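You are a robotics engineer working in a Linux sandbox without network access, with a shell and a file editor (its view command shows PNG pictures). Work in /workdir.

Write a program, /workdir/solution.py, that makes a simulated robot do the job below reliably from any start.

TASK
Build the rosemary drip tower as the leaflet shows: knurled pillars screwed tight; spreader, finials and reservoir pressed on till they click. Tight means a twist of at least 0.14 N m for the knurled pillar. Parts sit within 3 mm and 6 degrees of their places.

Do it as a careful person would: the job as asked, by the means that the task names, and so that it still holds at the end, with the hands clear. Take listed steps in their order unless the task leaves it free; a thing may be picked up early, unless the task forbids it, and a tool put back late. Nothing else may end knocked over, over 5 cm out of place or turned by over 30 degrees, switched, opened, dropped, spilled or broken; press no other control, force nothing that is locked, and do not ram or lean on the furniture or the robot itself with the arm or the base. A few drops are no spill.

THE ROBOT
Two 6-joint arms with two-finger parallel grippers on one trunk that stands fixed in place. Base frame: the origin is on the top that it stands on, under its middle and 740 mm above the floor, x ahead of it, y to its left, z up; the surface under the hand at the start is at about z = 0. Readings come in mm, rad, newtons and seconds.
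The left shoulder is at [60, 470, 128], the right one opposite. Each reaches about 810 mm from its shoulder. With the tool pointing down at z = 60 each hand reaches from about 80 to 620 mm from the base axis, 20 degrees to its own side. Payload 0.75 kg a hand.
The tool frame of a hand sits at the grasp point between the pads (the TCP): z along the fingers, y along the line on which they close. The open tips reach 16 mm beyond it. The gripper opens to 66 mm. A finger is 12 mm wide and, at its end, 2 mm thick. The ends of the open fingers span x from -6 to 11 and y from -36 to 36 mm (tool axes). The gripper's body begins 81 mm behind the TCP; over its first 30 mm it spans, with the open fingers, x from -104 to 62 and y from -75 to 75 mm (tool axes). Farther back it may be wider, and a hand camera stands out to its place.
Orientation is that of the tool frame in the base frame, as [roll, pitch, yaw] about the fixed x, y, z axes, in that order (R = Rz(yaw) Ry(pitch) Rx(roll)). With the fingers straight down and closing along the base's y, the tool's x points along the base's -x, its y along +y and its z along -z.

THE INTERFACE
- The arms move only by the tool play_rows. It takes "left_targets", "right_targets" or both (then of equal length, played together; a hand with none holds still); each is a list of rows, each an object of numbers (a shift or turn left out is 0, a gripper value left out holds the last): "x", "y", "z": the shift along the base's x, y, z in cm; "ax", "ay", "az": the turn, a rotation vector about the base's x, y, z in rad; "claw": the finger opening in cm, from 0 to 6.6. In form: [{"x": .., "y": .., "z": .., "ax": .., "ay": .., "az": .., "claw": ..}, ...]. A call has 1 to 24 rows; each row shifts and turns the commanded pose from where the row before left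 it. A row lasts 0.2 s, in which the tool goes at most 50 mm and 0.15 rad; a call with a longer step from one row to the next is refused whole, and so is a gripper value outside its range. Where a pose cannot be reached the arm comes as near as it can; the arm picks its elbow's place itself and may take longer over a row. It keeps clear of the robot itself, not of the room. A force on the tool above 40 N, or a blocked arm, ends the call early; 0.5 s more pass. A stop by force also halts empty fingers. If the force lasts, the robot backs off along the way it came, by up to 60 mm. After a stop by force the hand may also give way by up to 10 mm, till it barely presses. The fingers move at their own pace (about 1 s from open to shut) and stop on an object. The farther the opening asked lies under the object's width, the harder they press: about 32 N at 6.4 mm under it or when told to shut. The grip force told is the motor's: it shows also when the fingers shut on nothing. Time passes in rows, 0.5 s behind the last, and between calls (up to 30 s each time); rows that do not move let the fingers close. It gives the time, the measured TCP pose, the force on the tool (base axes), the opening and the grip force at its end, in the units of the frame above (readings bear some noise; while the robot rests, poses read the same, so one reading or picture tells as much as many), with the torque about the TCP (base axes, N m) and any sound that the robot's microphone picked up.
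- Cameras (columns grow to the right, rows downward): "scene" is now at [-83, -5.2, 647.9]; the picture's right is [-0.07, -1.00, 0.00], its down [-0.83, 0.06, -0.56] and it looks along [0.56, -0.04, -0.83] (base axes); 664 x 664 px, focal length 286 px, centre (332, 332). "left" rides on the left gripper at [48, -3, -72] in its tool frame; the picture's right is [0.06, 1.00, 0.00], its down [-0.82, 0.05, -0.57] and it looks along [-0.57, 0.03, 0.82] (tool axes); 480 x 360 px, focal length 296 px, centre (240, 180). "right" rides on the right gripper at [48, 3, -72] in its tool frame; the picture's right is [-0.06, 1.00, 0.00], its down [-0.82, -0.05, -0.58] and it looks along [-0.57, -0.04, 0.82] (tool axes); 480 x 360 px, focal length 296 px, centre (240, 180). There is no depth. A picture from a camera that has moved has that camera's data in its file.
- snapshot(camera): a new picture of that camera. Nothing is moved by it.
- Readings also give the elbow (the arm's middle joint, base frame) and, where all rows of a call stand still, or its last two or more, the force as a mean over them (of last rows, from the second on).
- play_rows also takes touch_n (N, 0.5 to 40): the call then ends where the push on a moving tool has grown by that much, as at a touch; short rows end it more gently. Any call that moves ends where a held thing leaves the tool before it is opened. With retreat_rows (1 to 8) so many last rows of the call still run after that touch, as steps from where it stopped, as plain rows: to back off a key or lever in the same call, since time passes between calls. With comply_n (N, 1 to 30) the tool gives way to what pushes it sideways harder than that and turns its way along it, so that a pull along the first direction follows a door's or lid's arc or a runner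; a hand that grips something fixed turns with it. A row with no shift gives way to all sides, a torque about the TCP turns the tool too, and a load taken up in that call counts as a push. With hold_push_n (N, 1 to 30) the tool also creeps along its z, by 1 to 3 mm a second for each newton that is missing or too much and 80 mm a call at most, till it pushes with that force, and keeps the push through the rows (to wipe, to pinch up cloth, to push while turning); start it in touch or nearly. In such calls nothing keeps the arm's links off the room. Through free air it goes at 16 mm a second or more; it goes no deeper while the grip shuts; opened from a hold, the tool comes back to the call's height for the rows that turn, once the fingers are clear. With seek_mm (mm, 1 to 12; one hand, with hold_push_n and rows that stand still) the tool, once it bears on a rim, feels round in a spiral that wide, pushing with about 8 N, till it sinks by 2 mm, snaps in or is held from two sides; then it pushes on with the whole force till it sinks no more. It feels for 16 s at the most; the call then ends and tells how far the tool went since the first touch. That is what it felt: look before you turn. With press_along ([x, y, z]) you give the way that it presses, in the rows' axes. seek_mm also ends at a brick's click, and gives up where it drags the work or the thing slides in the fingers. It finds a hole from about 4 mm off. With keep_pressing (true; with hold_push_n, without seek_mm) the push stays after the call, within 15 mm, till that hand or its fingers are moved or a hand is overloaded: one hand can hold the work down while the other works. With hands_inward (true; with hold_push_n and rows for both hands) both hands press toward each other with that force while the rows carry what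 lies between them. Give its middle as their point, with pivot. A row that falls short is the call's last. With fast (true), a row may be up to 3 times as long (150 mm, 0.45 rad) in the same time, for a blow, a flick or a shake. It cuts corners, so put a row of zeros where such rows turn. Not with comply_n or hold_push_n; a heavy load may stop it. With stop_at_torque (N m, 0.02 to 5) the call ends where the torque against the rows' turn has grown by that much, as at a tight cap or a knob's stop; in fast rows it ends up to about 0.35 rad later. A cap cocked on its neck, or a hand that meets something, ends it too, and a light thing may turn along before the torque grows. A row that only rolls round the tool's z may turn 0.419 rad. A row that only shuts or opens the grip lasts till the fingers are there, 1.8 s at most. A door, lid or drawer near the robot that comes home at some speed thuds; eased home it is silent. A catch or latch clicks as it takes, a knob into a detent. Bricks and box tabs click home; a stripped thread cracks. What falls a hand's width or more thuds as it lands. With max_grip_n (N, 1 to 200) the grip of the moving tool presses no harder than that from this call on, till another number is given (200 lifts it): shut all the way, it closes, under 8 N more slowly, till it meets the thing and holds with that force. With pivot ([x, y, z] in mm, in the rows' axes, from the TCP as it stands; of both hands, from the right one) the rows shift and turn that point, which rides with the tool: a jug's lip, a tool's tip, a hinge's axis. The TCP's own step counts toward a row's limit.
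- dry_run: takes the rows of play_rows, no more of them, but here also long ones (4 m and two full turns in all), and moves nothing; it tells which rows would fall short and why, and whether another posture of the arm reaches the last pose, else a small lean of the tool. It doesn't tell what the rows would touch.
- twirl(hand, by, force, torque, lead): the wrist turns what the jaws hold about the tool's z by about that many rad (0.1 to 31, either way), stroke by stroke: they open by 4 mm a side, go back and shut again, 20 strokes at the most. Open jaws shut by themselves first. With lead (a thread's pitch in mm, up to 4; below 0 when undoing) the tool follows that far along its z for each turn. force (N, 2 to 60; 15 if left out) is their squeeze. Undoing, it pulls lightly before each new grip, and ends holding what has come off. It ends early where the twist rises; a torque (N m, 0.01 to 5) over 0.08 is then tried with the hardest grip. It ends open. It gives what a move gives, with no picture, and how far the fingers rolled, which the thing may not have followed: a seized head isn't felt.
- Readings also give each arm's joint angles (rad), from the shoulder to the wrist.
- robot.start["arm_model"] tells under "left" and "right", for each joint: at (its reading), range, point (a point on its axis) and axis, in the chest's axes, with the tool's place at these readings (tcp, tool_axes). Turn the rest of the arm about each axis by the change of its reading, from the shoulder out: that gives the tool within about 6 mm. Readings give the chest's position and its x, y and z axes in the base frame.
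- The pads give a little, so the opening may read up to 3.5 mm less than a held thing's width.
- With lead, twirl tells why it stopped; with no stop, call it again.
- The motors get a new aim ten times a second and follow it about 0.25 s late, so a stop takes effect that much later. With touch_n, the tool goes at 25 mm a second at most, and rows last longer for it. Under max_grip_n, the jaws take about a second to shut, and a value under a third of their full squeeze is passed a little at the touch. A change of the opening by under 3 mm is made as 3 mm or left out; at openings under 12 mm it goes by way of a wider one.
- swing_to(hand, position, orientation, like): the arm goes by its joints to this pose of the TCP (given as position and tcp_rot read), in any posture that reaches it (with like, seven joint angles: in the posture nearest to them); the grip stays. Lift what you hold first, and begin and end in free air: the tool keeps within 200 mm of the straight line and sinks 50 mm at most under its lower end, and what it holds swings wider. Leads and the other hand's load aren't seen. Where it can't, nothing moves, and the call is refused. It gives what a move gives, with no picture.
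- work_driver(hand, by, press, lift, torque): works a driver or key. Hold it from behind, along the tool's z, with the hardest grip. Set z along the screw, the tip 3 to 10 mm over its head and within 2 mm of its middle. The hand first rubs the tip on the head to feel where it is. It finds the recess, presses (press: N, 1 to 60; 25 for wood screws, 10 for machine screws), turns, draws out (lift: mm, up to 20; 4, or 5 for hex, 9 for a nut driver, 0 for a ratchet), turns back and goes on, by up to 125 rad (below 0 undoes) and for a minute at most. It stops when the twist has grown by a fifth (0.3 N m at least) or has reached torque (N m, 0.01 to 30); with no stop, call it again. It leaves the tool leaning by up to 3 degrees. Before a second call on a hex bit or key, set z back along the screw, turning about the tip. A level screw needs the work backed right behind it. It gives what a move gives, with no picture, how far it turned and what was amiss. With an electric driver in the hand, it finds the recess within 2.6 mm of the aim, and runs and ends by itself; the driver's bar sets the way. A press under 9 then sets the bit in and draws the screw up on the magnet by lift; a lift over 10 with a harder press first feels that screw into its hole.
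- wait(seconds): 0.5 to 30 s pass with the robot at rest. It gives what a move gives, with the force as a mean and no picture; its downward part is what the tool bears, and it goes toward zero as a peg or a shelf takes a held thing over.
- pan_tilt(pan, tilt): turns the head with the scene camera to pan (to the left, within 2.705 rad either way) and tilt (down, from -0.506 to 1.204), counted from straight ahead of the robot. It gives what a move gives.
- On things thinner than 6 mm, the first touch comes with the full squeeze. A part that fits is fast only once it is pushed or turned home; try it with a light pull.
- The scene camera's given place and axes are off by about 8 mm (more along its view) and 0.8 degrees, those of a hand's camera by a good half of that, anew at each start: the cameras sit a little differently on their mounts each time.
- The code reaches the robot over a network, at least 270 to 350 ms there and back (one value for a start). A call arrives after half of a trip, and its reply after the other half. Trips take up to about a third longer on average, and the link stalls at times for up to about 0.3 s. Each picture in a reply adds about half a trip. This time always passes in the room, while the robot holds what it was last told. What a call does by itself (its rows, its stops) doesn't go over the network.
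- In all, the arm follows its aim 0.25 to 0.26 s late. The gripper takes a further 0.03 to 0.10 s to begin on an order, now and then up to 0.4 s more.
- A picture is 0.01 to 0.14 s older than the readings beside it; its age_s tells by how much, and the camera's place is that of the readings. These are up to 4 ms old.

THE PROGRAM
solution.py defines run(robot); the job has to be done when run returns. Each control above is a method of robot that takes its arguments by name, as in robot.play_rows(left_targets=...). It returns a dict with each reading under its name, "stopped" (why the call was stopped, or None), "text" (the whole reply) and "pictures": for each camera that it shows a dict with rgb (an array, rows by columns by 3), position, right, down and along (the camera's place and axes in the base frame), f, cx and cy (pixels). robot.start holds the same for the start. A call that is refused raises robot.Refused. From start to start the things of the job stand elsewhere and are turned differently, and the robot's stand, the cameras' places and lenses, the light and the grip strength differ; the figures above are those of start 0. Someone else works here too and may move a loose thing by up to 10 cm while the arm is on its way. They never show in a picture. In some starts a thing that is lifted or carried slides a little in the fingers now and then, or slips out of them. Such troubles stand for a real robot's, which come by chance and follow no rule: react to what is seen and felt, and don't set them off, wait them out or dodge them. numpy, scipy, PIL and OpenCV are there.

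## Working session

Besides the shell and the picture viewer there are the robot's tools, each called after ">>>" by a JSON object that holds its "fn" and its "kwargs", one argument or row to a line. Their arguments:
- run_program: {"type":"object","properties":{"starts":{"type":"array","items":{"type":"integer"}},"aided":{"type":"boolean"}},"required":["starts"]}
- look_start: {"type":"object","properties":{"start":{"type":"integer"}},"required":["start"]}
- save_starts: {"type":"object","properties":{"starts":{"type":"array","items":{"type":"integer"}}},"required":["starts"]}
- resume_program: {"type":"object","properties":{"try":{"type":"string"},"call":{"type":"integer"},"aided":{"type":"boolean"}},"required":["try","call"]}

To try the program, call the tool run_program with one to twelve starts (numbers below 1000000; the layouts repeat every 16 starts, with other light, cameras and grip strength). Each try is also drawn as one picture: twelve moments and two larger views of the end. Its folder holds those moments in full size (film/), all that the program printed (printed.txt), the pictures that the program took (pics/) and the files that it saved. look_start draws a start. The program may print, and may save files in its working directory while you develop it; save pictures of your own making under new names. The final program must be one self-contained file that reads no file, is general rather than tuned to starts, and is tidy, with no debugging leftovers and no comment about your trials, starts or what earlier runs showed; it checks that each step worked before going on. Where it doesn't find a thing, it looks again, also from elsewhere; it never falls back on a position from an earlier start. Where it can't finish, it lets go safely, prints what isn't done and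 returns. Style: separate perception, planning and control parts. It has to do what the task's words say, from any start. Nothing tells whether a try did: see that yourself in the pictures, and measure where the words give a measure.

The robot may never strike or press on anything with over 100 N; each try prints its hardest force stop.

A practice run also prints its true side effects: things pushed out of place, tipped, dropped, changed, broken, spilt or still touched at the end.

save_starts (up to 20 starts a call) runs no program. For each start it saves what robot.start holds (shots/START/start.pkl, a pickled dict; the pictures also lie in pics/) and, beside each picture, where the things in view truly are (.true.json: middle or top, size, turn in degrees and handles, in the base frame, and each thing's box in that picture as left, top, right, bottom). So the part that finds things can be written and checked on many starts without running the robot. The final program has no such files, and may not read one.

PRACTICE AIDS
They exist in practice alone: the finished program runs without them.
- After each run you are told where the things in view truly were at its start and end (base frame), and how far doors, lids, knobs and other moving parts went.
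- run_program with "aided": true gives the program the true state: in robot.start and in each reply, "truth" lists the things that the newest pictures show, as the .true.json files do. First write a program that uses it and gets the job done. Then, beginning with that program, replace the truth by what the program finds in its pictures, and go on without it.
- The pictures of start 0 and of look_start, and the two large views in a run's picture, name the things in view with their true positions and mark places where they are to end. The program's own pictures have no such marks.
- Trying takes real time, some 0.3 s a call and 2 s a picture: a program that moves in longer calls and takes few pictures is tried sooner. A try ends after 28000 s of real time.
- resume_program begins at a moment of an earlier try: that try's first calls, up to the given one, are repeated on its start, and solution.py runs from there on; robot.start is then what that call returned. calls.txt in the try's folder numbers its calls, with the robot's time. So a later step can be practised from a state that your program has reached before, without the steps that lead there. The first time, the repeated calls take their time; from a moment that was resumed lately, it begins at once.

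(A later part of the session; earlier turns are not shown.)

```bash
cd /workdir && cat src/a_geometry.py src/b_kit.py src/c_arm.py
```

```text
"""Builds the rosemary drip tower.

Parts of this file: geometry, the kit's shapes, perception, planning, control, the job.
Lengths are in mm, angles in rad, and poses are 4 x 4 matrices in the base frame.
"""
import contextlib
import functools
import itertools
from dataclasses import dataclass

import cv2
import numpy as np
from scipy import ndimage

# ======================================================================================
# Geometry
# ======================================================================================

UP = np.array([0.0, 0.0, 1.0])
DEG = np.pi / 180


def unit(v):
    return v / np.maximum(np.linalg.norm(v, axis=-1, keepdims=True), 1e-9)


def cross(a, b):
    return a[..., [1, 2, 0]] * b[..., [2, 0, 1]] - a[..., [2, 0, 1]] * b[..., [1, 2, 0]]


def wrap(angle):
    return (angle + np.pi) % (2 * np.pi) - np.pi


def rotation(vector):
    return cv2.Rodrigues(np.array(vector, float))[0]


def rotation_vector(R):
    skew = np.array([R[2, 1] - R[1, 2], R[0, 2] - R[2, 0], R[1, 0] - R[0, 1]]) / 2
    sine, cosine = np.linalg.norm(skew), (np.trace(R) - 1) / 2
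    if cosine < -0.99:
        return cv2.Rodrigues(np.array(R))[0].ravel()
    return skew if sine < 1e-9 else skew * np.arctan2(sine, cosine) / sine


def rot_x(a):
    return rotation([a, 0, 0])


def rot_y(a):
    return rotation([0, a, 0])


def rot_z(a):
    return rotation([0, 0, a])


def turn_between(a, b):
    """The smallest rotation that takes the unit vector a to b."""
    axis = cross(a, b)
    return rotation(unit(axis) * np.arctan2(np.linalg.norm(axis), a @ b))


def pose(position=(0, 0, 0), R=None):
    T = np.eye(4)
    T[:3, 3] = position
    if R is not None:
        T[:3, :3] = R
    return T


def inverse(T):
    return pose(-T[:3, :3].T @ T[:3, 3], T[:3, :3].T)


def apply(T, points):
    return np.asarray(points, float) @ T[:3, :3].T + T[:3, 3]


def shifted(T, shift):
    return pose(T[:3, 3] + shift, T[:3, :3])


def raised(T, height):
    return shifted(T, UP * height)


def nudged(T, step):
    """T shifted by step[:3] and turned about its own origin by step[3:], in the parent's axes."""
    return pose(T[:3, 3] + step[:3], rotation(step[3:]) @ T[:3, :3])


def difference(A, B):
    """The step that nudges B to A."""
    return np.r_[A[:3, 3] - B[:3, 3], rotation_vector(A[:3, :3] @ B[:3, :3].T)]


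def tilt_of(T):
    return np.arccos(np.clip(T[2, 2], -1, 1))


def upright(T):
    return pose(T[:3, 3], turn_between(T[:3, 2], UP) @ T[:3, :3])


def heading_of(v):
    return np.arctan2(v[1], v[0])


def flat_distance(a, b):
    return np.hypot(a[0] - b[0], a[1] - b[1])


class Lathe:
    """A solid of revolution about an upright axis.

    Its outline is a closed list of (radius, height) that runs outward along the bottom first.
    """

    CELL = 0.25

    def __init__(self, paint, outline, at=(0, 0), unseen=()):
        self.paint = paint
        self.at = np.array([*at, 0.0])
        self.outline = np.array(outline, float)
        along = unit(np.roll(self.outline, -1, 0) - self.outline)
        self.normals = np.c_[along[:, 1], -along[:, 0]]
        self.rims = [i for i, (r, _) in enumerate(outline) if r > 0 and i not in unseen]
        radius, heights = self.outline[:, 0].max(), self.outline[:, 1]
        self.low = self.at + [-radius, -radius, heights.min()]
        self.high = self.at + [radius, radius, heights.max()]
        self.floor = heights.min() - 2
        self.corners = self.at + [(r * np.cos(a), r * np.sin(a), z) for r, z in outline for a in np.arange(16) * np.pi / 8]

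    def field(self):
        """The signed distance from the outline on a grid of radius and height."""
        grid = np.meshgrid(np.arange(0, self.high[0] - self.at[0] + 2, self.CELL),
                           np.arange(self.floor, self.high[2] + 2, self.CELL), indexing="ij")
        cells = np.stack(grid, -1) + 1e-4
        nearest, inside = np.full(grid[0].shape, np.inf), np.zeros(grid[0].shape, bool)
        for a, b in zip(self.outline, np.roll(self.outline, -1, 0)):
            if a[0] or b[0]:
                share = np.clip((cells - a) @ (b - a) / ((b - a) @ (b - a)), 0, 1)
                nearest = np.minimum(nearest, np.linalg.norm(cells - a - share[..., None] * (b - a), axis=-1))
            if a[1] != b[1]:
                share = (cells[..., 1] - a[1]) / (b[1] - a[1])
                inside ^= (share > 0) & (share < 1) & (a[0] + share * (b[0] - a[0]) > cells[..., 0])
        return np.where(inside, -nearest, nearest)

    def distance(self, points):
        r = np.hypot(points[..., 0] - self.at[0], points[..., 1] - self.at[1]) / self.CELL
        z = (points[..., 2] - self.floor) / self.CELL
        i, j = np.minimum(r, self.field.shape[0] - 1), np.clip(z, 0, self.field.shape[1] - 1)
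        near = self.field[(i + 0.5).astype(int), (j + 0.5).astype(int)]
        beyond = np.hypot(r - i, z - j) * self.CELL
        return np.where(beyond > 0, np.hypot(near - 1.5, beyond) + 1.5, near)

    def edges(self, eye, spacing):
        """Rows of point, tangent and outward normal (zero on a crease) of the edges that face the eye."""
        eye = eye - self.at
        found = []
        for i in self.rims:
            r, z = self.outline[i]
            angles = np.linspace(0, 2 * np.pi, max(12, int(2 * np.pi * r / spacing)), endpoint=False)
            radial = np.c_[np.cos(angles), np.sin(angles), 0 * angles]
            points = radial * r + UP * z
            faces = [radial * n[0] + UP * n[1] for n in self.normals[[i - 1, i]]]
            found.append(edge_rows(points, cross(UP, radial), *faces, eye))
        for a, b, n in zip(self.outline, np.roll(self.outline, -1, 0), self.normals):
            if n[0] < 0.2:
                continue
            cosine = (n[0] * a[0] + n[1] * (a[1] - eye[2])) / (n[0] * np.hypot(*eye[:2]) + 1e-9)
            if abs(cosine) > 0.95:
                continue
            count = int(np.linalg.norm(b - a) / spacing * np.hypot(*unit(eye)[:2])) + 1
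            line = a + np.outer((np.arange(count) + 0.5) / count, b - a)
            for angle in heading_of(eye) + np.arccos(cosine) * np.array([-1, 1]):
                plane = np.array([[np.cos(angle), np.sin(angle), 0], UP])
                found.append(np.c_[line @ plane, np.tile(np.r_[unit(b - a) @ plane, n @ plane], (count, 1))])
        found = np.vstack(found)
        found[:, :3] += self.at
        return found


class Slab:
    """A box with round holes (x, y, radius) through it."""

    def __init__(self, paint, low, high, holes=()):
        self.paint, self.holes = paint, holes
        self.low, self.high = np.array(low, float), np.array(high, float)
        self.corners = np.array(list(itertools.product(*zip(self.low, self.high))))

    def distance(self, points):
        beyond = np.maximum(self.low - points, points - self.high)
        result = np.linalg.norm(np.maximum(beyond, 0), axis=-1) + np.minimum(beyond.max(-1), 0)
        for x, y, radius in self.holes:
            result = np.maximum(result, radius - np.hypot(points[..., 0] - x, points[..., 1] - y))
        return result

    def edges(self, eye, spacing):
        middle, half, axes = (self.low + self.high) / 2, (self.high - self.low) / 2, np.eye(3)
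        found = []
        for k, a, b in itertools.product(range(3), (-1, 1), (-1, 1)):
            count = int(half[k] / spacing) + 1
            steps = (2 * np.arange(count) + 1) / count - 1
            faces = [np.tile(n, (count, 1)) for n in (a * axes[k - 1], b * axes[k - 2])]
            points = middle + half * (np.outer(steps, axes[k]) + sum(faces))
            found.append(edge_rows(points, np.tile(axes[k], (count, 1)), *faces, eye))
        for x, y, radius in self.holes:
            angles = np.linspace(0, 2 * np.pi, max(20, int(2 * np.pi * radius / spacing)), endpoint=False)
            radial = np.c_[np.cos(angles), np.sin(angles), 0 * angles]
            found.append(np.c_[radial * radius + [x, y, self.high[2]], cross(UP, radial), 0 * radial])
        return np.vstack(found)


def edge_rows(points, tangents, face_a, face_b, eye):
    """Keeps those points of an edge between two faces that show as an outline or as a sharp crease."""
    sight = unit(eye - points)
    facing_a, facing_b = (face_a * sight).sum(1), (face_b * sight).sum(1)
    outline = (facing_a > 0) != (facing_b > 0)
    crease = (np.minimum(facing_a, facing_b) > 0.15) & ((face_a * face_b).sum(1) < 0.5)
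    return np.c_[points, tangents, (face_a + face_b) * outline[:, None]][outline | crease]


class Shape:
    """A rigid set of solids."""

    def __init__(self, *solids):
        self.solids = solids
        self.low = np.min([s.low for s in solids], 0)
        self.high = np.max([s.high for s in solids], 0)
        self.middle = (self.low + self.high) / 2
        self.height, self.radius = self.high[2], self.high[0]
        self.reach = np.linalg.norm(self.high - self.middle)
        self.round = all(isinstance(s, Lathe) for s in solids)

    def distance(self, points):
        return np.min([s.distance(points) for s in self.solids], 0)

    def hides(self, points, eye, margin):
        """Tells for each point whether the shape, grown by the margin, lies between it and the eye."""
        hidden = np.zeros(len(points), bool)
        length = np.linalg.norm(eye - points, axis=1)
        rays = (eye - points) / length[:, None] + 1e-9
        for solid in self.solids:
            a, b = (solid.low - margin - points) / rays, (solid.high + margin - points) / rays
            enter = np.maximum(np.minimum(a, b).max(1), 0.3)
            leave = np.minimum(np.maximum(a, b).min(1), length)
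            hit = np.flatnonzero((leave > enter) & ~hidden)
            if len(hit):
                steps = np.linspace(enter[hit], leave[hit], 36).T[..., None]
                hidden[hit] = solid.distance(points[hit, None] + steps * rays[hit, None]).min(1) < margin
        return hidden


# ======================================================================================
# The kit: its shapes and colours
# ======================================================================================


def rod(paint, radius, bottom, top, bevel=0.0, at=(0, 0)):
    end = [(radius, top - bevel), (radius - bevel, top)] if bevel else [(radius, top)]
    return Lathe(paint, [(0, bottom), (radius, bottom), *end, (0, top)], at)


def tube(paint, inner, outer, bottom, top):
    return Lathe(paint, [(inner, bottom), (outer, bottom), (outer, top), (inner, top)], unseen=[0])


def cup(paint, inner, outer, floor, top):
    return Lathe(paint, [(0, 0), (outer, 0), (outer, top), (inner, top), (inner, floor), (0, floor)], unseen=[4])


def turned(paint, *outline, unseen=()):
    return Shape(Lathe(paint, outline, unseen=unseen))


def shelf(paint, hole):
    return Shape(Slab(paint, (-84.9, -27.9, 0), (84.9, 27.9, 8), [(0, 0, hole), (-SPAN, 0, 5.1), (SPAN, 0, 5.1)]))


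SPAN = 68.0
PEGS = list(itertools.product((-75, 0, 75), (-70, 0, 70)))
DOME = [(9.35 * np.cos(a), 12.4 + 9.3 * np.sin(a)) for a in np.arange(6) * 15 * DEG]
SHAPES = {
    "base": Shape(Slab("slate", (-94.3, -54.4, 0.5), (94.3, 54.4, 19.4)), tube("brass", 30.3, 33.8, 20, 24.5),
                  *[rod("steel", 3.8, 20, 33.5, 1.5, (x, 0)) for x in (-SPAN, SPAN)]),
    "saucer": Shape(cup("green", 25.6, 28.9, 4, 13.4)),
    "beaker": Shape(cup("glass", 21.7, 24.6, 3, 52)),
    "knurled pillar": turned("brass", (0, 0), (10.2, 0), (10.2, 15), (6.8, 15), (6.8, 61.6), (12, 61.6), (12, 87.5),
                             (11, 88.5), (4.3, 88.5), (4.3, 109), (3, 110.3), (0, 110.3)),
    "dark shelf": shelf("walnut", 20.7),
    "chamber": turned("glass", (0, 0), (17, 10.4), (20, 10.4), (20, 32.6), (26.1, 32.6), (26.1, 62.4), (22.8, 62.4),
                      (22.8, 35), (17, 35), (17, 13), (0, 13), unseen=[1, 3, 7, 8, 9]),
    "filter": turned("steel", (0, 0), (15.8, 0), (15.8, 5), (4, 5), (4, 68), (2.3, 69.8), (0, 69.8), unseen=[3]),
    "basket": Shape(tube("leaf", 5, 21.4, 0, 37.3)),
    "spreader": Shape(tube("mesh", 4.7, 17.9, 0, 10)),
    "plain pillar": Shape(rod("black", 8.9, 0, 82), rod("brass", 4.3, 82, 100, 1.2)),
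    "pale shelf": shelf("maple", 8.6),
    "finial": turned("brass", (0, 0), (9.35, 0), *DOME, (0, 21.7)),
    "nozzle": turned("brass", (0, 0), (2, 0), (7.4, 8), (7.4, 17.5), (17.3, 17.5), (17.3, 28.5), (7.6, 28.5),
                     (7.6, 46.1), (6, 47.8), (0, 47.8)),
    "ring": Shape(tube("red", 8.05, 15.95, 0, 8)),
    "squeezed ring": Shape(tube("red", 7.9, 15.15, 0, 7.8)),
    "reservoir": Shape(Lathe("glass", [(7.5, 12.5), (28, 12.5), (28, 55), (25.1, 55), (25.1, 15.5), (7.5, 15.5)],
                             unseen=[0, 4, 5]), tube("brass", 7.5, 18.3, 0, 12.5)),
    "lid": turned("walnut", (5.65, 0), (24, 0), (24, 7), (28, 7), (28, 15.3), (5.65, 15.3), unseen=[0, 1]),
    "stopper": turned("blue", (0, 0), (4.5, 0), (4.7, 11.5), (9, 11.5), (9, 22.8), (7.4, 24.9), (0, 24.9)),
    "board": Shape(Slab("beech", (-100, -100, 0), (105, 100, 8)), *[rod("beech", 3.5, 8, 17, at=at) for at in PEGS]),
    "rack": Shape(Slab("beech", (-115, -30, 0), (85, 30, 40), [(-77, 0, 21), (0, 0, 8.5), (60, 0, 5.5)])),
    "rails": Shape(*[Slab("beech", (x - 5, -40, 0), (x + 5, 116, 12)) for x in (-45, 45)]),
    "leaflet": Shape(Slab("paper", (0, -210, 0), (2, 210, 298))),
    "pole": Shape(rod("grey", 56, 0, 78), rod("grey", 36, 78, 230)),
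    "arm stand": Shape(rod("grey", 106, 0, 20), rod("grey", 75, 20, 150), Slab("grey", (-200, -55, 0), (0, 55, 85))),
    "head": Shape(rod("grey", 1, -2, -1)),
}

# The height at which a part stands in its holder before the job.
HOLDER_HEIGHTS = {"knurled pillar": 8, "plain pillar": 8, "dark shelf": 12, "pale shelf": 12, "nozzle": 22, "stopper": 28.4}
HOLDERS = {"board", "rack", "rails"}


@dataclass(frozen=True)
class Step:
    """A part goes on its host with its foot at a height above the host's.

    The two fit closely over the last depth of the way, and loosely over the lead-in before that.
    A part that is screwed or clicked home then goes on by its travel; a push fit drags all the way.
    """
    kind: str
    host: str
    height: float
    depth: float
    lead_in: float = 0.0
    count: int = 1
    fit: str = "loose"
    travel: float = 0.0


STEPS = (
    Step("saucer", "base", 20, 4.5),
    Step("beaker", "saucer", 4.8, 8.6),
    Step("knurled pillar", "base", 24, 9.5, count=2, fit="screw", travel=4),
    Step("dark shelf", "knurled pillar", 88.3, 22),
    Step("chamber", "dark shelf", -24.4, 22, lead_in=11),
    Step("filter", "chamber", 13.3, 23, lead_in=27),
    Step("basket", "filter", 23, 47, fit="push"),
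    Step("spreader", "filter", 61.4, 8.5, fit="click", travel=1.5),
    Step("plain pillar", "knurled pillar", 96.3, 14, count=2),
    Step("pale shelf", "plain pillar", 82, 18),
    Step("finial", "plain pillar", 91.7, 8.5, count=2, fit="click", travel=1.5),
    Step("nozzle", "pale shelf", -10, 12, lead_in=6),
    Step("ring", "nozzle", 28.4, 19.2),
    Step("reservoir", "nozzle", 37.3, 10, fit="click", travel=1.5),
    Step("lid", "reservoir", 48, 7),
    Step("stopper", "lid", 3.8, 11.5, fit="push"),
)
BASE_TOP, THREAD_PITCH = 20.0, 1.3

# Where a part can be held: its width there, the place along it, and the height that the fingertips reach down to.
SHELF_HOLDS = [(55.8, x, -3) for x in (0, -27, 27, -62, 62)]
HOLDS = {"saucer": [(57.8, 0, 6.5)], "beaker": [(49.2, 0, 30)], "knurled pillar": [(24, 0, 66)],
         "dark shelf": SHELF_HOLDS, "chamber": [(52.2, 0, 40)], "filter": [(8, 0, 52)], "basket": [(42.8, 0, 29.5)],
         "spreader": [(35.8, 0, 2.8)], "plain pillar": [(17.8, 0, 55), (17.8, 0, 32)], "pale shelf": SHELF_HOLDS,
         "finial": [(18.7, 0, 3)], "nozzle": [(14.6, 0, 31)], "ring": [(31.9, 0, 2)], "reservoir": [(56, 0, 28)],
         "lid": [(56, 0, 8.8)], "stopper": [(17.8, 0, 14.5)]}
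# The squeeze, in N, for parts that a full grip would squash.
GENTLE_GRIPS = {"ring": 4}
# Where a part can be pressed from above: the fingers' opening, the height at which their tips come to rest,
# and the place across the tips (the tool's x) that bears.
PRESSES = {"basket": (24, 37.3, 7), "spreader": (18, 10, 6), "finial": (8, 20.8, 3.3), "reservoir": (38, 46.5, 3.3),
           "stopper": (6, 24.9, 7.5)}

# Ranges of hue (degrees), saturation and brightness (percent) in a picture balanced on the table's wood.
WOOD = np.array([146.0, 120, 85])
ANY_HUE = (-60, 300)
PAINTS = {
    "slate": [(ANY_HUE, (0, 18), (16, 42))],
    "brass": [((32, 46), (72, 100), (25, 100)), ((40, 48), (60, 100), (60, 100)), ((44, 60), (35, 100), (82, 100))],
    "steel": [(ANY_HUE, (0, 26), (50, 100))],
    "mesh": [(ANY_HUE, (0, 26), (0, 100))],
    "green": [((125, 160), (30, 100), (5, 58)), ((85, 160), (28, 100), (5, 26))],
    "glass": [((50, 200), (3, 22), (57, 100))],
    "walnut": [((8, 24), (22, 55), (22, 42)), ((15, 28), (42, 70), (12, 26))],
    "maple": [((35, 43), (28, 48), (70, 95)), ((36, 41), (45, 56), (45, 75))],
    "leaf": [((68, 100), (36, 80), (22, 85)), ((48, 75), (42, 80), (12, 36))],
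    "black": [(ANY_HUE, (0, 65), (0, 23))],
    "red": [((-6, 9), (60, 100), (22, 90))],
    "blue": [((210, 228), (40, 85), (15, 80))],
    "grey": [(ANY_HUE, (0, 30), (0, 80))],
    "paper": [(ANY_HUE, (0, 20), (55, 100))],
    "beech": [((25, 35), (42, 70), (28, 72))],
}


# ======================================================================================
# The arms' kinematics
# ======================================================================================

SIDES = ("left", "right")
SHOULDER = {"left": np.array([60.0, 470, 128]), "right": np.array([60.0, -470, 128])}
INWARD = {"left": -1, "right": 1}
UPPER_ARM, FOREARM, HAND = np.array([59.55, 0, 300]), 300.0, 199.7
JOINT_AXES = (2, 1, 1, 2, 1, 2)
JOINT_LOW = np.array([-2.9, -1.6, 0.45, -2.8, 0.25, -2.95])
JOINT_HIGH = np.array([2.9, 1.15, 2.85, 2.8, 2.12, 2.95])
FINGERS_DOWN = np.diag([-1.0, 1, -1])
FULLY_OPEN = 66.0


def link_frames(side, q):
    """The frames after the six joints, for one posture or an array of them."""
    q = np.asarray(q)
    frames = np.tile(np.eye(4), q.shape + (1, 1))
    for joint, offset in ((0, SHOULDER[side]), (2, UPPER_ARM), (3, UP * FOREARM), (5, UP * HAND)):
        frames[..., joint, :3, 3] = offset
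    for joint, axis in enumerate(JOINT_AXES):
        a, b, T = (axis + 1) % 3, (axis + 2) % 3, frames[..., joint, :, :]
        T[..., a, a] = T[..., b, b] = np.cos(q[..., joint])
        T[..., b, a] = np.sin(q[..., joint])
        T[..., a, b] = -T[..., b, a]
        if joint:
            T[:] = frames[..., joint - 1, :, :] @ T
    return frames


def forward(side, q):
    return link_frames(side, q)[..., -1, :, :]


def jacobian(frames, point):
    """How a point on the hand shifts and turns with each joint."""
    axes = frames[range(6), :3, JOINT_AXES]
    return np.c_[cross(axes, point - frames[:, :3, 3]), axes].T


def joints_for(side, T):
    """The joint angles, elbow up, that bring the tool to each pose or as near as the arm's length allows."""
    x, y, z = np.moveaxis(T[..., :3, 3] - T[..., :3, 2] * HAND - SHOULDER[side], -1, 0)
    upper, kink = np.linalg.norm(UPPER_ARM), np.arctan2(UPPER_ARM[0], UPPER_ARM[2])
    bend = np.arccos(np.clip((x * x + y * y + z * z - upper ** 2 - FOREARM ** 2) / (2 * upper * FOREARM), -1, 1))
    lean = np.arctan2(np.hypot(x, y), z) - kink - np.arctan2(FOREARM * np.sin(bend), upper + FOREARM * np.cos(bend))
    q = np.stack([np.arctan2(y, x), lean, bend + kink, 0 * x, 0 * x, 0 * x], -1)
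    M = np.swapaxes(forward(side, q)[..., :3, :3], -1, -2) @ T[..., :3, :3]
    q[..., 3] = np.arctan2(M[..., 1, 2], M[..., 0, 2])
    q[..., 4] = np.arccos(np.clip(M[..., 2, 2], -1, 1))
    q[..., 5] = np.arctan2(M[..., 2, 1], -M[..., 2, 0])
    return q


def read_pose(reply, side):
    roll, pitch, yaw = reply[f"{side}_tcp_rot"]
    return pose(reply[f"{side}_position"], rot_z(yaw) @ rot_y(pitch) @ rot_x(roll))


def leeway(q):
    """How far each joint is from its nearer limit."""
    return np.minimum(q - JOINT_LOW, JOINT_HIGH - q)


def bearing(side, point):
    return heading_of(point - SHOULDER[side])


def hand_axes(heading, slant=0.0):
    """Fingers down and the camera looking toward the heading, then the fingers slanted that way."""
    return rot_z(heading) @ rot_y(-slant) @ FINGERS_DOWN
```

```bash
cd /workdir && cat src/h_plan.py src/i_control.py
```

```text
# ======================================================================================
# Planning: free room, routes and grips
# ======================================================================================

# The point between the pads, in the tool frame, that a held part's axis passes through.
PINCH, FINGERTIPS = np.array([3.3, 0, 11]), 16.0
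CAMERA, GAZE = np.array([48.0, 0, -72]), np.array([-0.574, 0, 0.818])
# A finger's cross sections: z, least and greatest x, inner and outer y.
FINGER_SECTIONS = np.array([(-72, -22, 22, 7, 27), (-56, -27, 27, 7, 27), (-30, -19, 20, 4, 23),
                            (-5, -9, 12.5, 1, 12), (16, -1.6, 8.3, 0, 2)])
# Balls (x, y, z, radius) around the gripper's rail, camera, bracket and motor.
GRIPPER_BALLS = np.array([*[(x, y, -90, 21) for x in (-6, 6) for y in range(-60, 61, 20)], (50, 0, -75, 20),
                          (36, 0, -100, 24), (-50, 0, -118, 28), (-80, -6, -115, 28), (-80, 6, -115, 28),
                          (-70, 0, -142, 28), *[(0, 0, z, 38) for z in (-125, -160, -200)]], float)
BULKIER = {"leaflet": Shape(Slab("paper", (-5, -218, 0), (160, 218, 305))),
           "pole": Shape(rod("grey", 58, 0, 80), rod("grey", 42, 80, 660))}
WALL_BEHIND_LEAFLET = 175
AMPLE, ROUTE_MARGIN, STAND_OFF = 40.0, 22.0, 55.0


class Mishap(Exception):
    """Something cannot be done as things stand, or went otherwise than planned."""


@functools.cache
def hand_balls(opening):
    balls = []
    for z in (16, 13, 9, 4, -2, -9, -17, -26, -36, -47, -59):
        low, high, inner, outer = (np.interp(z, FINGER_SECTIONS[:, 0], column) for column in FINGER_SECTIONS.T[1:])
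        section = [(0, inner), (0.5, inner), (1, inner), (0.25, outer), (0.75, outer)]
        balls += [(low + share * (high - low), sign * (y + opening / 2), z, (16 - z) / 16)
                  for share, y in section for sign in (-1, 1)]
    return np.vstack([balls, GRIPPER_BALLS])


@functools.cache
def part_balls(kind):
    shape = SHAPES[kind]
    axes = [np.linspace(low + 3, high - 3, int((high - low) / 11) + 2) for low, high in zip(shape.low, shape.high)]
    grid = np.array(list(itertools.product(*axes)))
    distance = shape.distance(grid)
    return np.c_[grid, 0 * distance + 5][abs(distance + 2) < 6]


def forearm_points(frames):
    return frames[..., 2, None, :3, 3] + np.linspace(0, FOREARM, 7)[:, None] * frames[..., 2, None, :3, 2]


def rest_pose(side):
    return pose((300, SHOULDER[side][1], 280), FINGERS_DOWN)


class Room:
    """Tells how near a hand, with what it carries, comes to the things around it while the other arm rests."""

    def __init__(self, world, hand, opening, load=None, but=()):
        self.hand, self.balls = hand, hand_balls(round(opening))
        if load:
            extra = part_balls(load.kind)
            self.balls = np.vstack([self.balls, np.c_[apply(load.local, extra[:, :3]), extra[:, 3]]])
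        self.things = [(BULKIER.get(body.kind, body.shape), inverse(body.pose))
                       for body in world.present() if body is not load and body not in but]
        self.wall = min([body.pose[0, 3] + WALL_BEHIND_LEAFLET for body in world.all_of("leaflet")], default=np.inf)
        other, = set(SIDES) - {hand.side}
        frames = link_frames(other, joints_for(other, rest_pose(other)))
        self.other_arm = np.vstack([forearm_points(frames), apply(frames[-1], [-30 * UP, -110 * UP])])

    def gaps(self, postures):
        """A row for each posture: the gaps to the table, to the wall, to the other arm and to each thing."""
        frames = self.hand.frames_at(postures)
        tools = frames[:, -1] @ self.hand.flange
        points = self.balls[:, :3] @ np.swapaxes(tools[:, :3, :3], 1, 2) + tools[:, None, :3, 3]
        points = np.concatenate([points, forearm_points(frames)], 1)
        radii = np.broadcast_to(np.r_[self.balls[:, 3], [40] * 7], points.shape[:2])
        bulky = radii[0] > 20
        apart = np.linalg.norm(points[:, bulky, None] - self.other_arm, axis=-1).min(2) - radii[:, bulky] - 90
        columns = [(points[..., 2] - radii).min(1), (self.wall - points[..., 0] - radii).min(1), apart.min(1)]
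        for shape, back in self.things:
            local = apply(back, points)
            near = np.all(abs(local - shape.middle) < shape.high - shape.middle + AMPLE + radii[..., None], -1)
            gap = np.full(near.shape, AMPLE)
            if near.any():
                gap[near] = shape.distance(local[near]) - radii[near]
            columns.append(gap.min(1))
        return np.minimum(np.transpose(columns), AMPLE)


def sweep(side, a, b):
    """Roughly how far the hand's farthest point goes between two postures."""
    step = difference(forward(side, a), forward(side, b))
    return np.linalg.norm(step[:3]) + 110 * max(np.linalg.norm(step[3:]), abs(a - b).max())


def detours(side, q, top):
    """Postures above the given one, and above it but drawn in toward the shoulder."""
    T = forward(side, q)
    inward = unit((SHOULDER[side] - T[:3, 3]) * [1, 1, 0])
    heights = {max(height, T[2, 3]) for height in (top, 130, 190, 260, 340, 400)}
    poses = np.array([shifted(T, inward * draw + UP * (height - T[2, 3])) for height in heights for draw in (0, 90, 220)])
    return np.clip(joints_for(side, poses), JOINT_LOW + 0.1, JOINT_HIGH - 0.05)


def plan_route(room, start, goal):
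    """Postures that lead to the goal with a margin to all things, which may narrow toward both ends."""
    side, ends = room.hand.side, np.array([start, goal])
    places, end_gaps = forward(side, ends)[:, :3, 3], room.gaps(ends)
    nodes = [np.vstack([q, detours(side, q, places[:, 2].max())]) for q in ends]

    @functools.cache
    def shortfall(*leg):
        a, b = (nodes[end][k] for end, k in leg)
        postures = np.linspace(a, b, int(sweep(side, a, b) / 22) + 2)
        away = np.linalg.norm(forward(side, postures)[:, None, :3, 3] - places, axis=2)
        wanted = np.minimum((end_gaps - 2 + 0.12 * away[..., None]).min(1), ROUTE_MARGIN)
        return (wanted - room.gaps(postures)).max()

    def length(pair):
        way = np.array([start, nodes[0][pair[0]], nodes[1][pair[1]], goal])
        return np.linalg.norm(np.diff(way, axis=0) * [4, 4, 3, 2, 2, 1], axis=1).sum() + 0.01 * sum(pair)

    pairs = sorted(itertools.product(*(range(len(group)) for group in nodes)), key=length)
    for allowed in (0, 6, 13):
        for i, j in pairs:
            if all(shortfall(*leg) <= allowed for leg in (((0, 0), (0, i)), ((1, j), (1, 0)), ((0, i), (1, j)))):
                return [nodes[0][i]] * (i > 0) + [nodes[1][j]] * (j > 0) + [goal]
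    raise Mishap(f"the {side} hand finds no free way")


def backed(T, distance):
    return T @ pose(-UP * distance)


def strain(q):
    """A cost for postures near the joints' limits or with a twisted wrist; infinite beyond the limits."""
    nearness = np.maximum(1 - leeway(q) / [0.2, 0.1, 0.4, 0.2, 0.4, 0.3], 0) ** 2 * [2, 2, 3, 2, 1.5, 2]
    return np.where(leeway(q).min(-1) > 0, nearness.sum(-1) + 0.4 * q[..., 3] ** 2 + 0.15 * q[..., 5] ** 2, np.inf)


def best_stop(room, tools, lift, stand_off=STAND_OFF):
    """The cost and the pose of the best tool pose that the hand can leave both backward and upward."""
    ways = np.stack([tools, *[backed(tools, stand_off * share) for share in (0.4, 1)], tools, tools], 1)
    ways[:, 3:, 2, 3] += lift * np.array([0.4, 1])
    postures = room.hand.readings_for(ways)
    costs = np.where(np.ptp(postures, axis=1).max(1) < 1.0, strain(postures).max(1), np.inf)
    fit = np.isfinite(costs)
    if fit.any():
        gaps = room.gaps(postures[fit].reshape(-1, 6)).reshape(fit.sum(), ways.shape[1], -1).min(1)
        costs[fit] += np.where(gaps.min(1) > 0.4, 8 * (np.maximum(1 - gaps / 20, 0) ** 2).sum(1), np.inf)
    return costs.min(), tools[costs.argmin()]


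def spins(kind):
    """The turns of a part that leave it looking the same."""
    return np.array([pose(R=rot_z(a * DEG)) for a in range(0, 360, 15 if SHAPES[kind].round else 180)])


@dataclass
class Grip:
    """The tool's pose in the frame of the part that it holds."""
    tool: np.ndarray
    width: float
    cost: float

    @property
    def opening(self):
        return min(self.width + 18, FULLY_OPEN)


def reaching_down(along, lowest, slant):
    """The tool's pose, in a part's frame, in which the fingertips reach down to the given height."""
    return pose((along, 0, lowest + 5 * (abs(np.sin(slant)) + np.cos(slant))), hand_axes(0, slant)) @ pose(-PINCH)


@functools.cache
def grips(kind):
    """The ways to hold a part, the handiest first: upright, near its middle, with its foot in the camera's view."""
    found = []
    for (width, along, lowest), degrees in itertools.product(HOLDS[kind], (-75, -50, -30, -15, 0, 12, 24, 33, 41, 48, 55, 75)):
        tool = reaching_down(along, lowest, degrees * DEG)
        foot = apply(inverse(tool), (along, 0, 0)) - CAMERA
        unseen = np.clip(12 - np.arctan2(-foot[0], foot[2]) / DEG, 0, 15) / 5
        found.append(Grip(tool, width, ((degrees - 8) / 26) ** 2 + (along / 27) ** 2 + unseen))
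    return sorted(found, key=lambda grip: grip.cost)


@dataclass
class Carry:
    """A hand, its grip, and the tool's poses where it takes a part and where it sets it down."""
    hand: Hand
    grip: Grip
    pick: np.ndarray
    place: np.ndarray
    cost: float


PICK_LIFT = 35.0


def plan_carry(world, body, start, seat, lift, shunned=()):
    """The best way to take a part from the start to the seat in one hand, or None. Shunned picks are left out."""
    best, limit = None, np.inf
    for grip, hand in itertools.product(grips(body.kind), world.hands.values()):
        if grip.cost >= limit:
            break
        room = Room(world, hand, grip.opening, but=[body])
        picks = start @ spins(body.kind) @ grip.tool
        picks = picks[[not any(side == hand.side and np.linalg.norm(difference(T, bad) * np.repeat([0.01, 1], 3)) < 0.3
                               for side, bad in shunned) for T in picks]]
        pick_cost, pick = best_stop(room, picks, PICK_LIFT) if len(picks) else (np.inf, None)
        if grip.cost + pick_cost < limit:
            place_cost, place = best_stop(room, seat @ spins(body.kind) @ grip.tool, lift, 35)
            if grip.cost + pick_cost + place_cost < limit:
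                limit = grip.cost + pick_cost + place_cost
                best = Carry(hand, grip, pick, place, limit)
    return best


def free_spots(world, body):
    """A few places on the table, spread out in front of the robot, where a part has room to stand."""
    spots = np.array(list(itertools.product(range(100, 480, 20), range(-400, 401, 20), [0.0])))
    room = np.min([BULKIER.get(other.kind, other.shape).distance(apply(inverse(other.pose), spots + 5 * UP))
                   for other in world.present() if other is not body], 0) - body.shape.radius
    chosen = []
    for k in np.argsort(abs(spots[:, 1]) / 12 - np.minimum(room, 45)):
        if room[k] > 8 and all(flat_distance(spots[k], spot) > 110 for spot in chosen):
            chosen.append(spots[k])
    return chosen[:6]


def laid_at(spot, body, R):
    """The pose in which a part that is turned that way touches the table at the spot."""
    lowest = min((solid.corners @ R[2]).min() for solid in body.shape.solids)
    return pose(spot - R @ body.shape.middle * [1, 1, 0] - UP * lowest, R)


def plan_stopover(world, body, seat, shunned):
    """A carry to a free spot from which the part can be taken on to its seat, or None."""
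    ways = [rot_z(a * DEG) for a in ((0,) if body.shape.round else (0, 90))]
    ways += [rot_z(a * DEG) @ body.pose[:3, :3] for a in range(0, 360, 60) if tilt_of(body.pose) > 30 * DEG]
    for R, spot in itertools.product(ways, free_spots(world, body)):
        stop = laid_at(spot, body, R)
        carry = plan_carry(world, body, body.pose, stop, PICK_LIFT, shunned)
        if carry and plan_carry(world, body, stop, seat.pose, seat.clearing):
            return carry


def plan_set_down(world, hand, body):
    """A pose in which a hand can leave its part on the table: standing if that can be done, else lying."""
    room, spots = Room(world, hand, min(hand.opening + 18, FULLY_OPEN), but=[body]), free_spots(world, body)
    for R in (np.eye(3), FINGERS_DOWN @ body.local[:3, :3]):
        stops = np.array([laid_at(spot, body, rot_z(a * DEG) @ R) for spot in spots for a in range(0, 360, 30)])
        for rise in (0, 4, 10):
            cost, tool = best_stop(room, pose(UP * rise) @ stops @ inverse(body.local), PICK_LIFT)
            if cost < np.inf:
                return tool
    raise Mishap(f"there is no place to set the {body.kind} down")


class Seat:
    """Where a step's part belongs: on one host, or midway on two."""

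    def __init__(self, step, hosts, along=0.0):
        self.step, self.hosts, self.along = step, hosts, along
        self.carrier = hosts[0] if len(hosts) == 1 else hosts[0].root
        self.clearing = step.depth + step.lead_in + 15

    @property
    def pose(self):
        mouths = [apply(host.pose, (self.along, 0, self.step.height + self.step.depth)) for host in self.hosts]
        return pose(np.mean(mouths, 0) - UP * self.step.depth, rot_z(heading_of(mouths[-1] - mouths[0])))

    def is_blocked_by(self, body):
        return np.linalg.norm((body.pose - self.pose)[:3, 3]) < 30

    def holds(self, body):
        """Whether a part sits in the seat, or, being a push fit, needs but a push."""
        x, y, z = (body.pose - self.pose)[:3, 3]
        high, askew = (self.step.depth - 2, 15 * DEG) if self.step.fit == "push" else (2.2, 4.5 * DEG)
        return np.hypot(x, y) < 3.5 and z < high and tilt_of(body.pose) < askew


class Guess:
    """Where, around its expected place, an opening may still be after the tries that missed it."""

    CELL, CATCH = 0.25, 0.8
    OFFSETS = np.moveaxis(np.mgrid[-20:21, -20:21], 0, -1) * CELL

    def __init__(self, likeliest):
        self.chance = (1 + ((self.OFFSETS - likeliest[:2]) ** 2).sum(2) / 3) ** -2

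    def missed(self, offset):
        self.chance *= 1 - 0.85 * np.exp(-((self.OFFSETS - offset[:2]) ** 2).sum(2) / (2 * self.CATCH ** 2))

    def best(self):
        caught = ndimage.gaussian_filter(self.chance, self.CATCH / self.CELL, mode="constant")
        return np.r_[self.OFFSETS.reshape(-1, 2)[caught.argmax()], 0]


def plan_twist(world, pillar):
    """The hand that best stands upright over a pillar, and its pose in the pillar's frame with the wrist wound back."""
    options = []
    for hand in world.hands.values():
        q = hand.readings_for(pose(apply(pillar.pose, UP * (HOLDS[pillar.kind][0][2] + FINGERTIPS)), FINGERS_DOWN))
        options.append((strain(q * [1, 1, 1, 1, 1, 0]), hand, inverse(pillar.pose) @ hand.pose_at(np.r_[q[:5], -2.6])))
    cost, hand, grip = min(options, key=lambda option: option[0])
    if cost == np.inf:
        raise Mishap("no hand can stand over the pillar")
    return hand, grip


def plan_press(world, body):
    """The hand that best sets its fingertips on a part, and its pose then in the part's frame."""
    opening, height, across = PRESSES[body.kind]
    options = []
    for hand, degrees in itertools.product(world.hands.values(), range(0, 41, 8)):
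        tips = pose(UP * height, hand_axes(0, degrees * DEG)) @ pose((-across, 0, -FINGERTIPS))
        cost, tool = best_stop(Room(world, hand, opening, but=[body, body.carrier]), body.pose @ spins(body.kind) @ tips, 22, 22)
        options.append((cost + (degrees / 14) ** 2, hand, inverse(body.pose) @ tool))
    cost, hand, tool = min(options, key=lambda option: option[0])
    if cost == np.inf:
        raise Mishap(f"no hand can press on the {body.kind}")
    return hand, tool


def sweep_view(side, inward, distance, height, slant, turn=0):
    """A pose on an arc around the shoulder; angles count from straight ahead toward the other arm."""
    place = SHOULDER[side] * [1, 1, 0] + rot_z(INWARD[side] * inward) @ [distance, 0, height]
    return pose(place, hand_axes(INWARD[side] * (inward + turn), slant))


def clear_view(room, T):
    """The pose, or the lowest one above it, in which the hand is well clear of all things."""
    side = room.hand.side
    postures = joints_for(side, np.array([raised(T, rise) for rise in range(0, 240, 30)]))
    postures = np.clip(postures, JOINT_LOW + 0.15, JOINT_HIGH - 0.05)
    for q in postures[room.gaps(postures).min(1) > ROUTE_MARGIN / 2]:
        return room.hand.pose_at(q)
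    raise Mishap("there is no room for the camera")


def view_of(side, point, inward, slant, distance, lowest):
    """A pose within reach whose camera looks at the point as nearly from the given side and distance as it can."""
    axes = hand_axes(bearing(side, point) + INWARD[side] * inward, slant)
    T = pose(point, axes) @ pose(-CAMERA - GAZE * distance)
    q = joints_for(side, raised(T, max(lowest - T[2, 3], 0)))
    return forward(side, np.clip(q, JOINT_LOW + 0.15, JOINT_HIGH - 0.05))


# ======================================================================================
# Control: moving soft arms with friction in their joints
# ======================================================================================

# How stiff each joint is, in N mm / rad.
STIFFNESS = np.array([43, 265, 240, 15, 45, 10]) * 1000.0
ROW_NAMES, ROW_UNITS = ("x", "y", "z", "ax", "ay", "az"), np.repeat([0.1, 1], 3)
FULL_GRIP, LIGHT_PUSH, FIRM_PUSH = 200, 3.5, 14


def sag(q):
    """How far each joint's aim has to lie from a posture for the arm to bear its own weight there."""
    hand = np.sin(q[1] + q[2] + q[4] * np.cos(q[3]))
    forearm = np.sin(q[1] + q[2])
    elbow = 9 * forearm + 3 * hand
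    return -np.array([0, 15.5 * np.sin(q[1] + 0.2) + elbow, elbow, 0, 4.3 * hand, 0]) / 1000


def band(q):
    """How far each joint's aim can lead before friction lets the joint follow."""
    return np.array([3.2, 3.9, 7.5, 2.8, 3.7, 2.8]) / 1000 + np.eye(6)[1] * 0.6 * abs(sag(q))


def ahead(q, move):
    """The aim that makes the joints end a move at the posture q."""
    return q + np.clip(2 * move, -0.8 * band(q), 0.8 * band(q))


@contextlib.contextmanager
def expecting_stop(cause):
    try:
        yield
    except Mishap as stop:
        if cause not in str(stop):
            raise


class Arm:
    """Moves one hand. Its lead is how far the joints' aims lie ahead of their readings, apart from the sag."""

    def __init__(self, robot, world, hand):
        self.robot, self.world, self.hand, self.side = robot, world, hand, hand.side
        self.lead, self.load, self.clicks = np.zeros(6), None, 0
        self.note(robot.start)

    def note(self, reply):
        self.reply = reply
        self.clicks += any(sound in str(reply.get("heard")) for sound in ("click", "snap"))
        for side, hand in self.world.hands.items():
            self.world.move_hand(hand, joints_for(side, read_pose(reply, side)))
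            hand.opening = reply[f"{side}_width"]

    def play(self, aims, **options):
        """Takes the joints' aims through the given postures, a row for each."""
        poses = forward(self.side, [q + sag(q) for q in (self.hand.q + self.lead, *aims)])
        rows = [dict(zip(ROW_NAMES, difference(b, a) * ROW_UNITS)) for a, b in zip(poses, poses[1:])]
        for first in range(0, len(rows), 24):
            self.send(rows[first:first + 24], aims[:first + 24][-1], **options)

    def send(self, rows, aim, **options):
        try:
            self.note(self.robot.play_rows(**{f"{self.side}_targets": rows}, **options))
        except self.robot.Refused as refusal:
            raise Mishap(str(refusal)) from refusal
        trouble = self.reply["stopped"] or next((why for name, why in self.reply.items() if "out of reach" in name), None)
        self.lead = np.zeros(6) if trouble else aim - self.hand.q
        if trouble:
            raise Mishap(trouble)

    def open_to(self, opening, squeeze=FULL_GRIP):
        self.send([{"claw": opening / 10}], self.hand.q + self.lead, max_grip_n=squeeze)

    def await_fingers(self):
        for _ in range(8):
            before = self.hand.opening
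            self.send([{}], self.hand.q + self.lead)
            if abs(self.hand.opening - before) < 0.4:
                break

    @property
    def release_opening(self):
        return min(self.hand.opening + 18, FULLY_OPEN)

    def let_go(self):
        """Stops pushing, opens the fingers and draws them back."""
        if self.load:
            self.world.hand_over(self.load, None)
        self.load = None
        self.ease_off()
        self.open_to(self.release_opening)
        self.glide(backed(self.hand.pose, 35), 8)

    def follow(self, postures):
        """Goes through free air, where a joint that has moved must lead by about its band."""
        before = [self.hand.q, *postures]
        self.play([ahead(q, q - last) for q, last in zip(postures, before)])
        moved, limit = self.hand.q - before[-2], band(self.hand.q)
        self.lead += 0.4 * (abs(moved) > 0.003) * (np.sign(moved) * 0.9 * limit - self.lead)
        self.lead += 0.5 * (np.clip(self.lead, -limit, limit) - self.lead)

    def travel(self, T):
        """Goes to a pose by a planned route, easing in and out of each leg."""
        room = Room(self.world, self.hand, self.hand.opening, self.load)
        corners = [self.hand.q, *plan_route(room, self.hand.q, self.hand.readings_for(T))]
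        postures = []
        for a, b in zip(corners, corners[1:]):
            for count in itertools.count(2):
                leg = a + np.outer(np.cumsum([0, 0.5, *[1] * (count - 2), 0.5]) / (count - 1), b - a)
                poses = forward(self.side, leg)
                steps = np.array([difference(*pair) for pair in zip(poses, poses[1:])]).reshape(-1, 2, 3)
                if np.all(np.linalg.norm(steps, axis=2) < [34, 0.115]):
                    break
            postures.extend(leg[1:])
        self.follow(postures)

    def glide(self, T, stride=15):
        """Goes to a pose in a straight line."""
        step = difference(T, self.hand.pose)
        count = int(max(np.linalg.norm(step[:3]) / stride, np.linalg.norm(step[3:]) / 0.08)) + 1
        self.follow([self.posture_for(nudged(self.hand.pose, step * (k + 1) / count)) for k in range(count)])

    def posture_for(self, T):
        """The shoulder sticks the most, so where it would move but little, the other joints stand in for it."""
        q = self.hand.readings_for(T)
        lag, others = q[1] - self.hand.q[1], [0, 2, 3, 4, 5]
        if abs(lag) < 0.006:
            moves = jacobian(self.hand.frames_at(q), apply(T, self.tip)) * np.repeat([[1], [20]], 3, 0)
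            q[others] += np.linalg.lstsq(moves[:, others], moves[:, 1] * lag, rcond=None)[0]
            q[1] -= lag
        return q

    @property
    def tip(self):
        """The held part's foot, or else the point between the pads, in the tool frame."""
        return self.load.local[:3, 3] if self.load else PINCH

    def miss(self, goal):
        return apply(self.hand.pose, self.tip) - apply(goal, self.tip)

    def height_above(self, goal):
        return self.miss(goal)[2]

    def settle(self, goal, aside=0.6, height=1.0):
        """Steps to the goal again and again till the hand rests about that near to it."""
        for allowance in np.linspace(1, 1.8, 10):
            x, y, z = self.miss(goal)
            turn = np.linalg.norm(difference(goal, self.hand.pose)[3:])
            if max(np.hypot(x, y) / aside, abs(z) / height, turn / 0.012) < allowance:
                break
            self.glide(goal, 8)
            if self.height_above(goal) > 2 and self.reply[f"{self.side}_wrist_force"][2] > 19:
                raise Mishap("something is in the hand's way")

    def lower(self, goal, firm_below=0.0):
        """Feeds straight down to the goal, or till something bears the hand; gives its miss when it last sank.

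        It leans on what resists only lightly, but below the given height ever more firmly.
        """
        miss = lowest = self.miss(goal)
        force, steer, stalls = 0.0, np.zeros(3), 0
        trace = []  # dev
        while lowest[2] > 0:
            firm = 1.5 < lowest[2] < firm_below
            if stalls >= 4 and (force >= FIRM_PUSH or not firm):
                break
            q, give = self.posture_for(shifted(goal, steer + UP * max(miss[2] - 2, -1))), self.give(force)
            self.play([ahead(q, q + give * (force > 0) - self.hand.q) + give])
            sunk, miss = miss[2] - self.height_above(goal), self.miss(goal)
            force += (1.8 - sunk) * (1.1 if force > LIGHT_PUSH else 0.45)
            force = np.clip(force, -LIGHT_PUSH, FIRM_PUSH if firm else LIGHT_PUSH)
            steer = 0.75 * steer - 0.5 * miss * [1, 1, 0] * (force > LIGHT_PUSH)
            trace.append("%.1f,%.1f,%.1f/%.0f" % (*miss, force))  # dev
            lowest, stalls = (miss, 0) if miss[2] < lowest[2] - 0.6 else (lowest, stalls + (force > 0))
        say("      lower", *trace)
        return lowest

    def give(self, force):
        """How far the joints give under a downward push of the pads."""
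        return jacobian(self.hand.frames_at(self.hand.q), apply(self.hand.pose, PINCH))[2] * -force / STIFFNESS

    def bear(self, goal, force):
        """Pushes straight down with a force, on the upright line through the goal."""
        here, give = self.hand.readings_for(raised(goal, self.height_above(goal))), self.give(force)
        first, last = self.hand.q + self.lead, ahead(here, give) + give
        self.play(np.linspace(first, last, 3 + int(abs(last - first).max() / 0.02))[1:])

    def push(self, line, forces):
        """Bears down with one force after the other, and steers back to the line where the work sways aside."""
        aim = line
        for force in forces:
            self.bear(aim, force)
            aim = shifted(aim, -0.7 * self.miss(line) * [1, 1, 0])
            yield force

    def roll(self, angle, **options):
        """Turns the last joint alone."""
        aim = self.hand.q + self.lead
        self.play(np.linspace(aim, aim + np.eye(6)[5] * angle, int(abs(angle) / 0.14) + 2)[1:], **options)

    def twist(self, angle, torque):
        """Rolls the hand, and tells whether the torque stopped it."""
        with expecting_stop("torque"):
            self.roll(angle, stop_at_torque=torque)
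            return False
        return True

    def ease_off(self):
        """Ends a push. The joints' friction then turns about, which may read as too much force."""
        with expecting_stop("force"):
            self.bear(self.hand.pose, 0)
```

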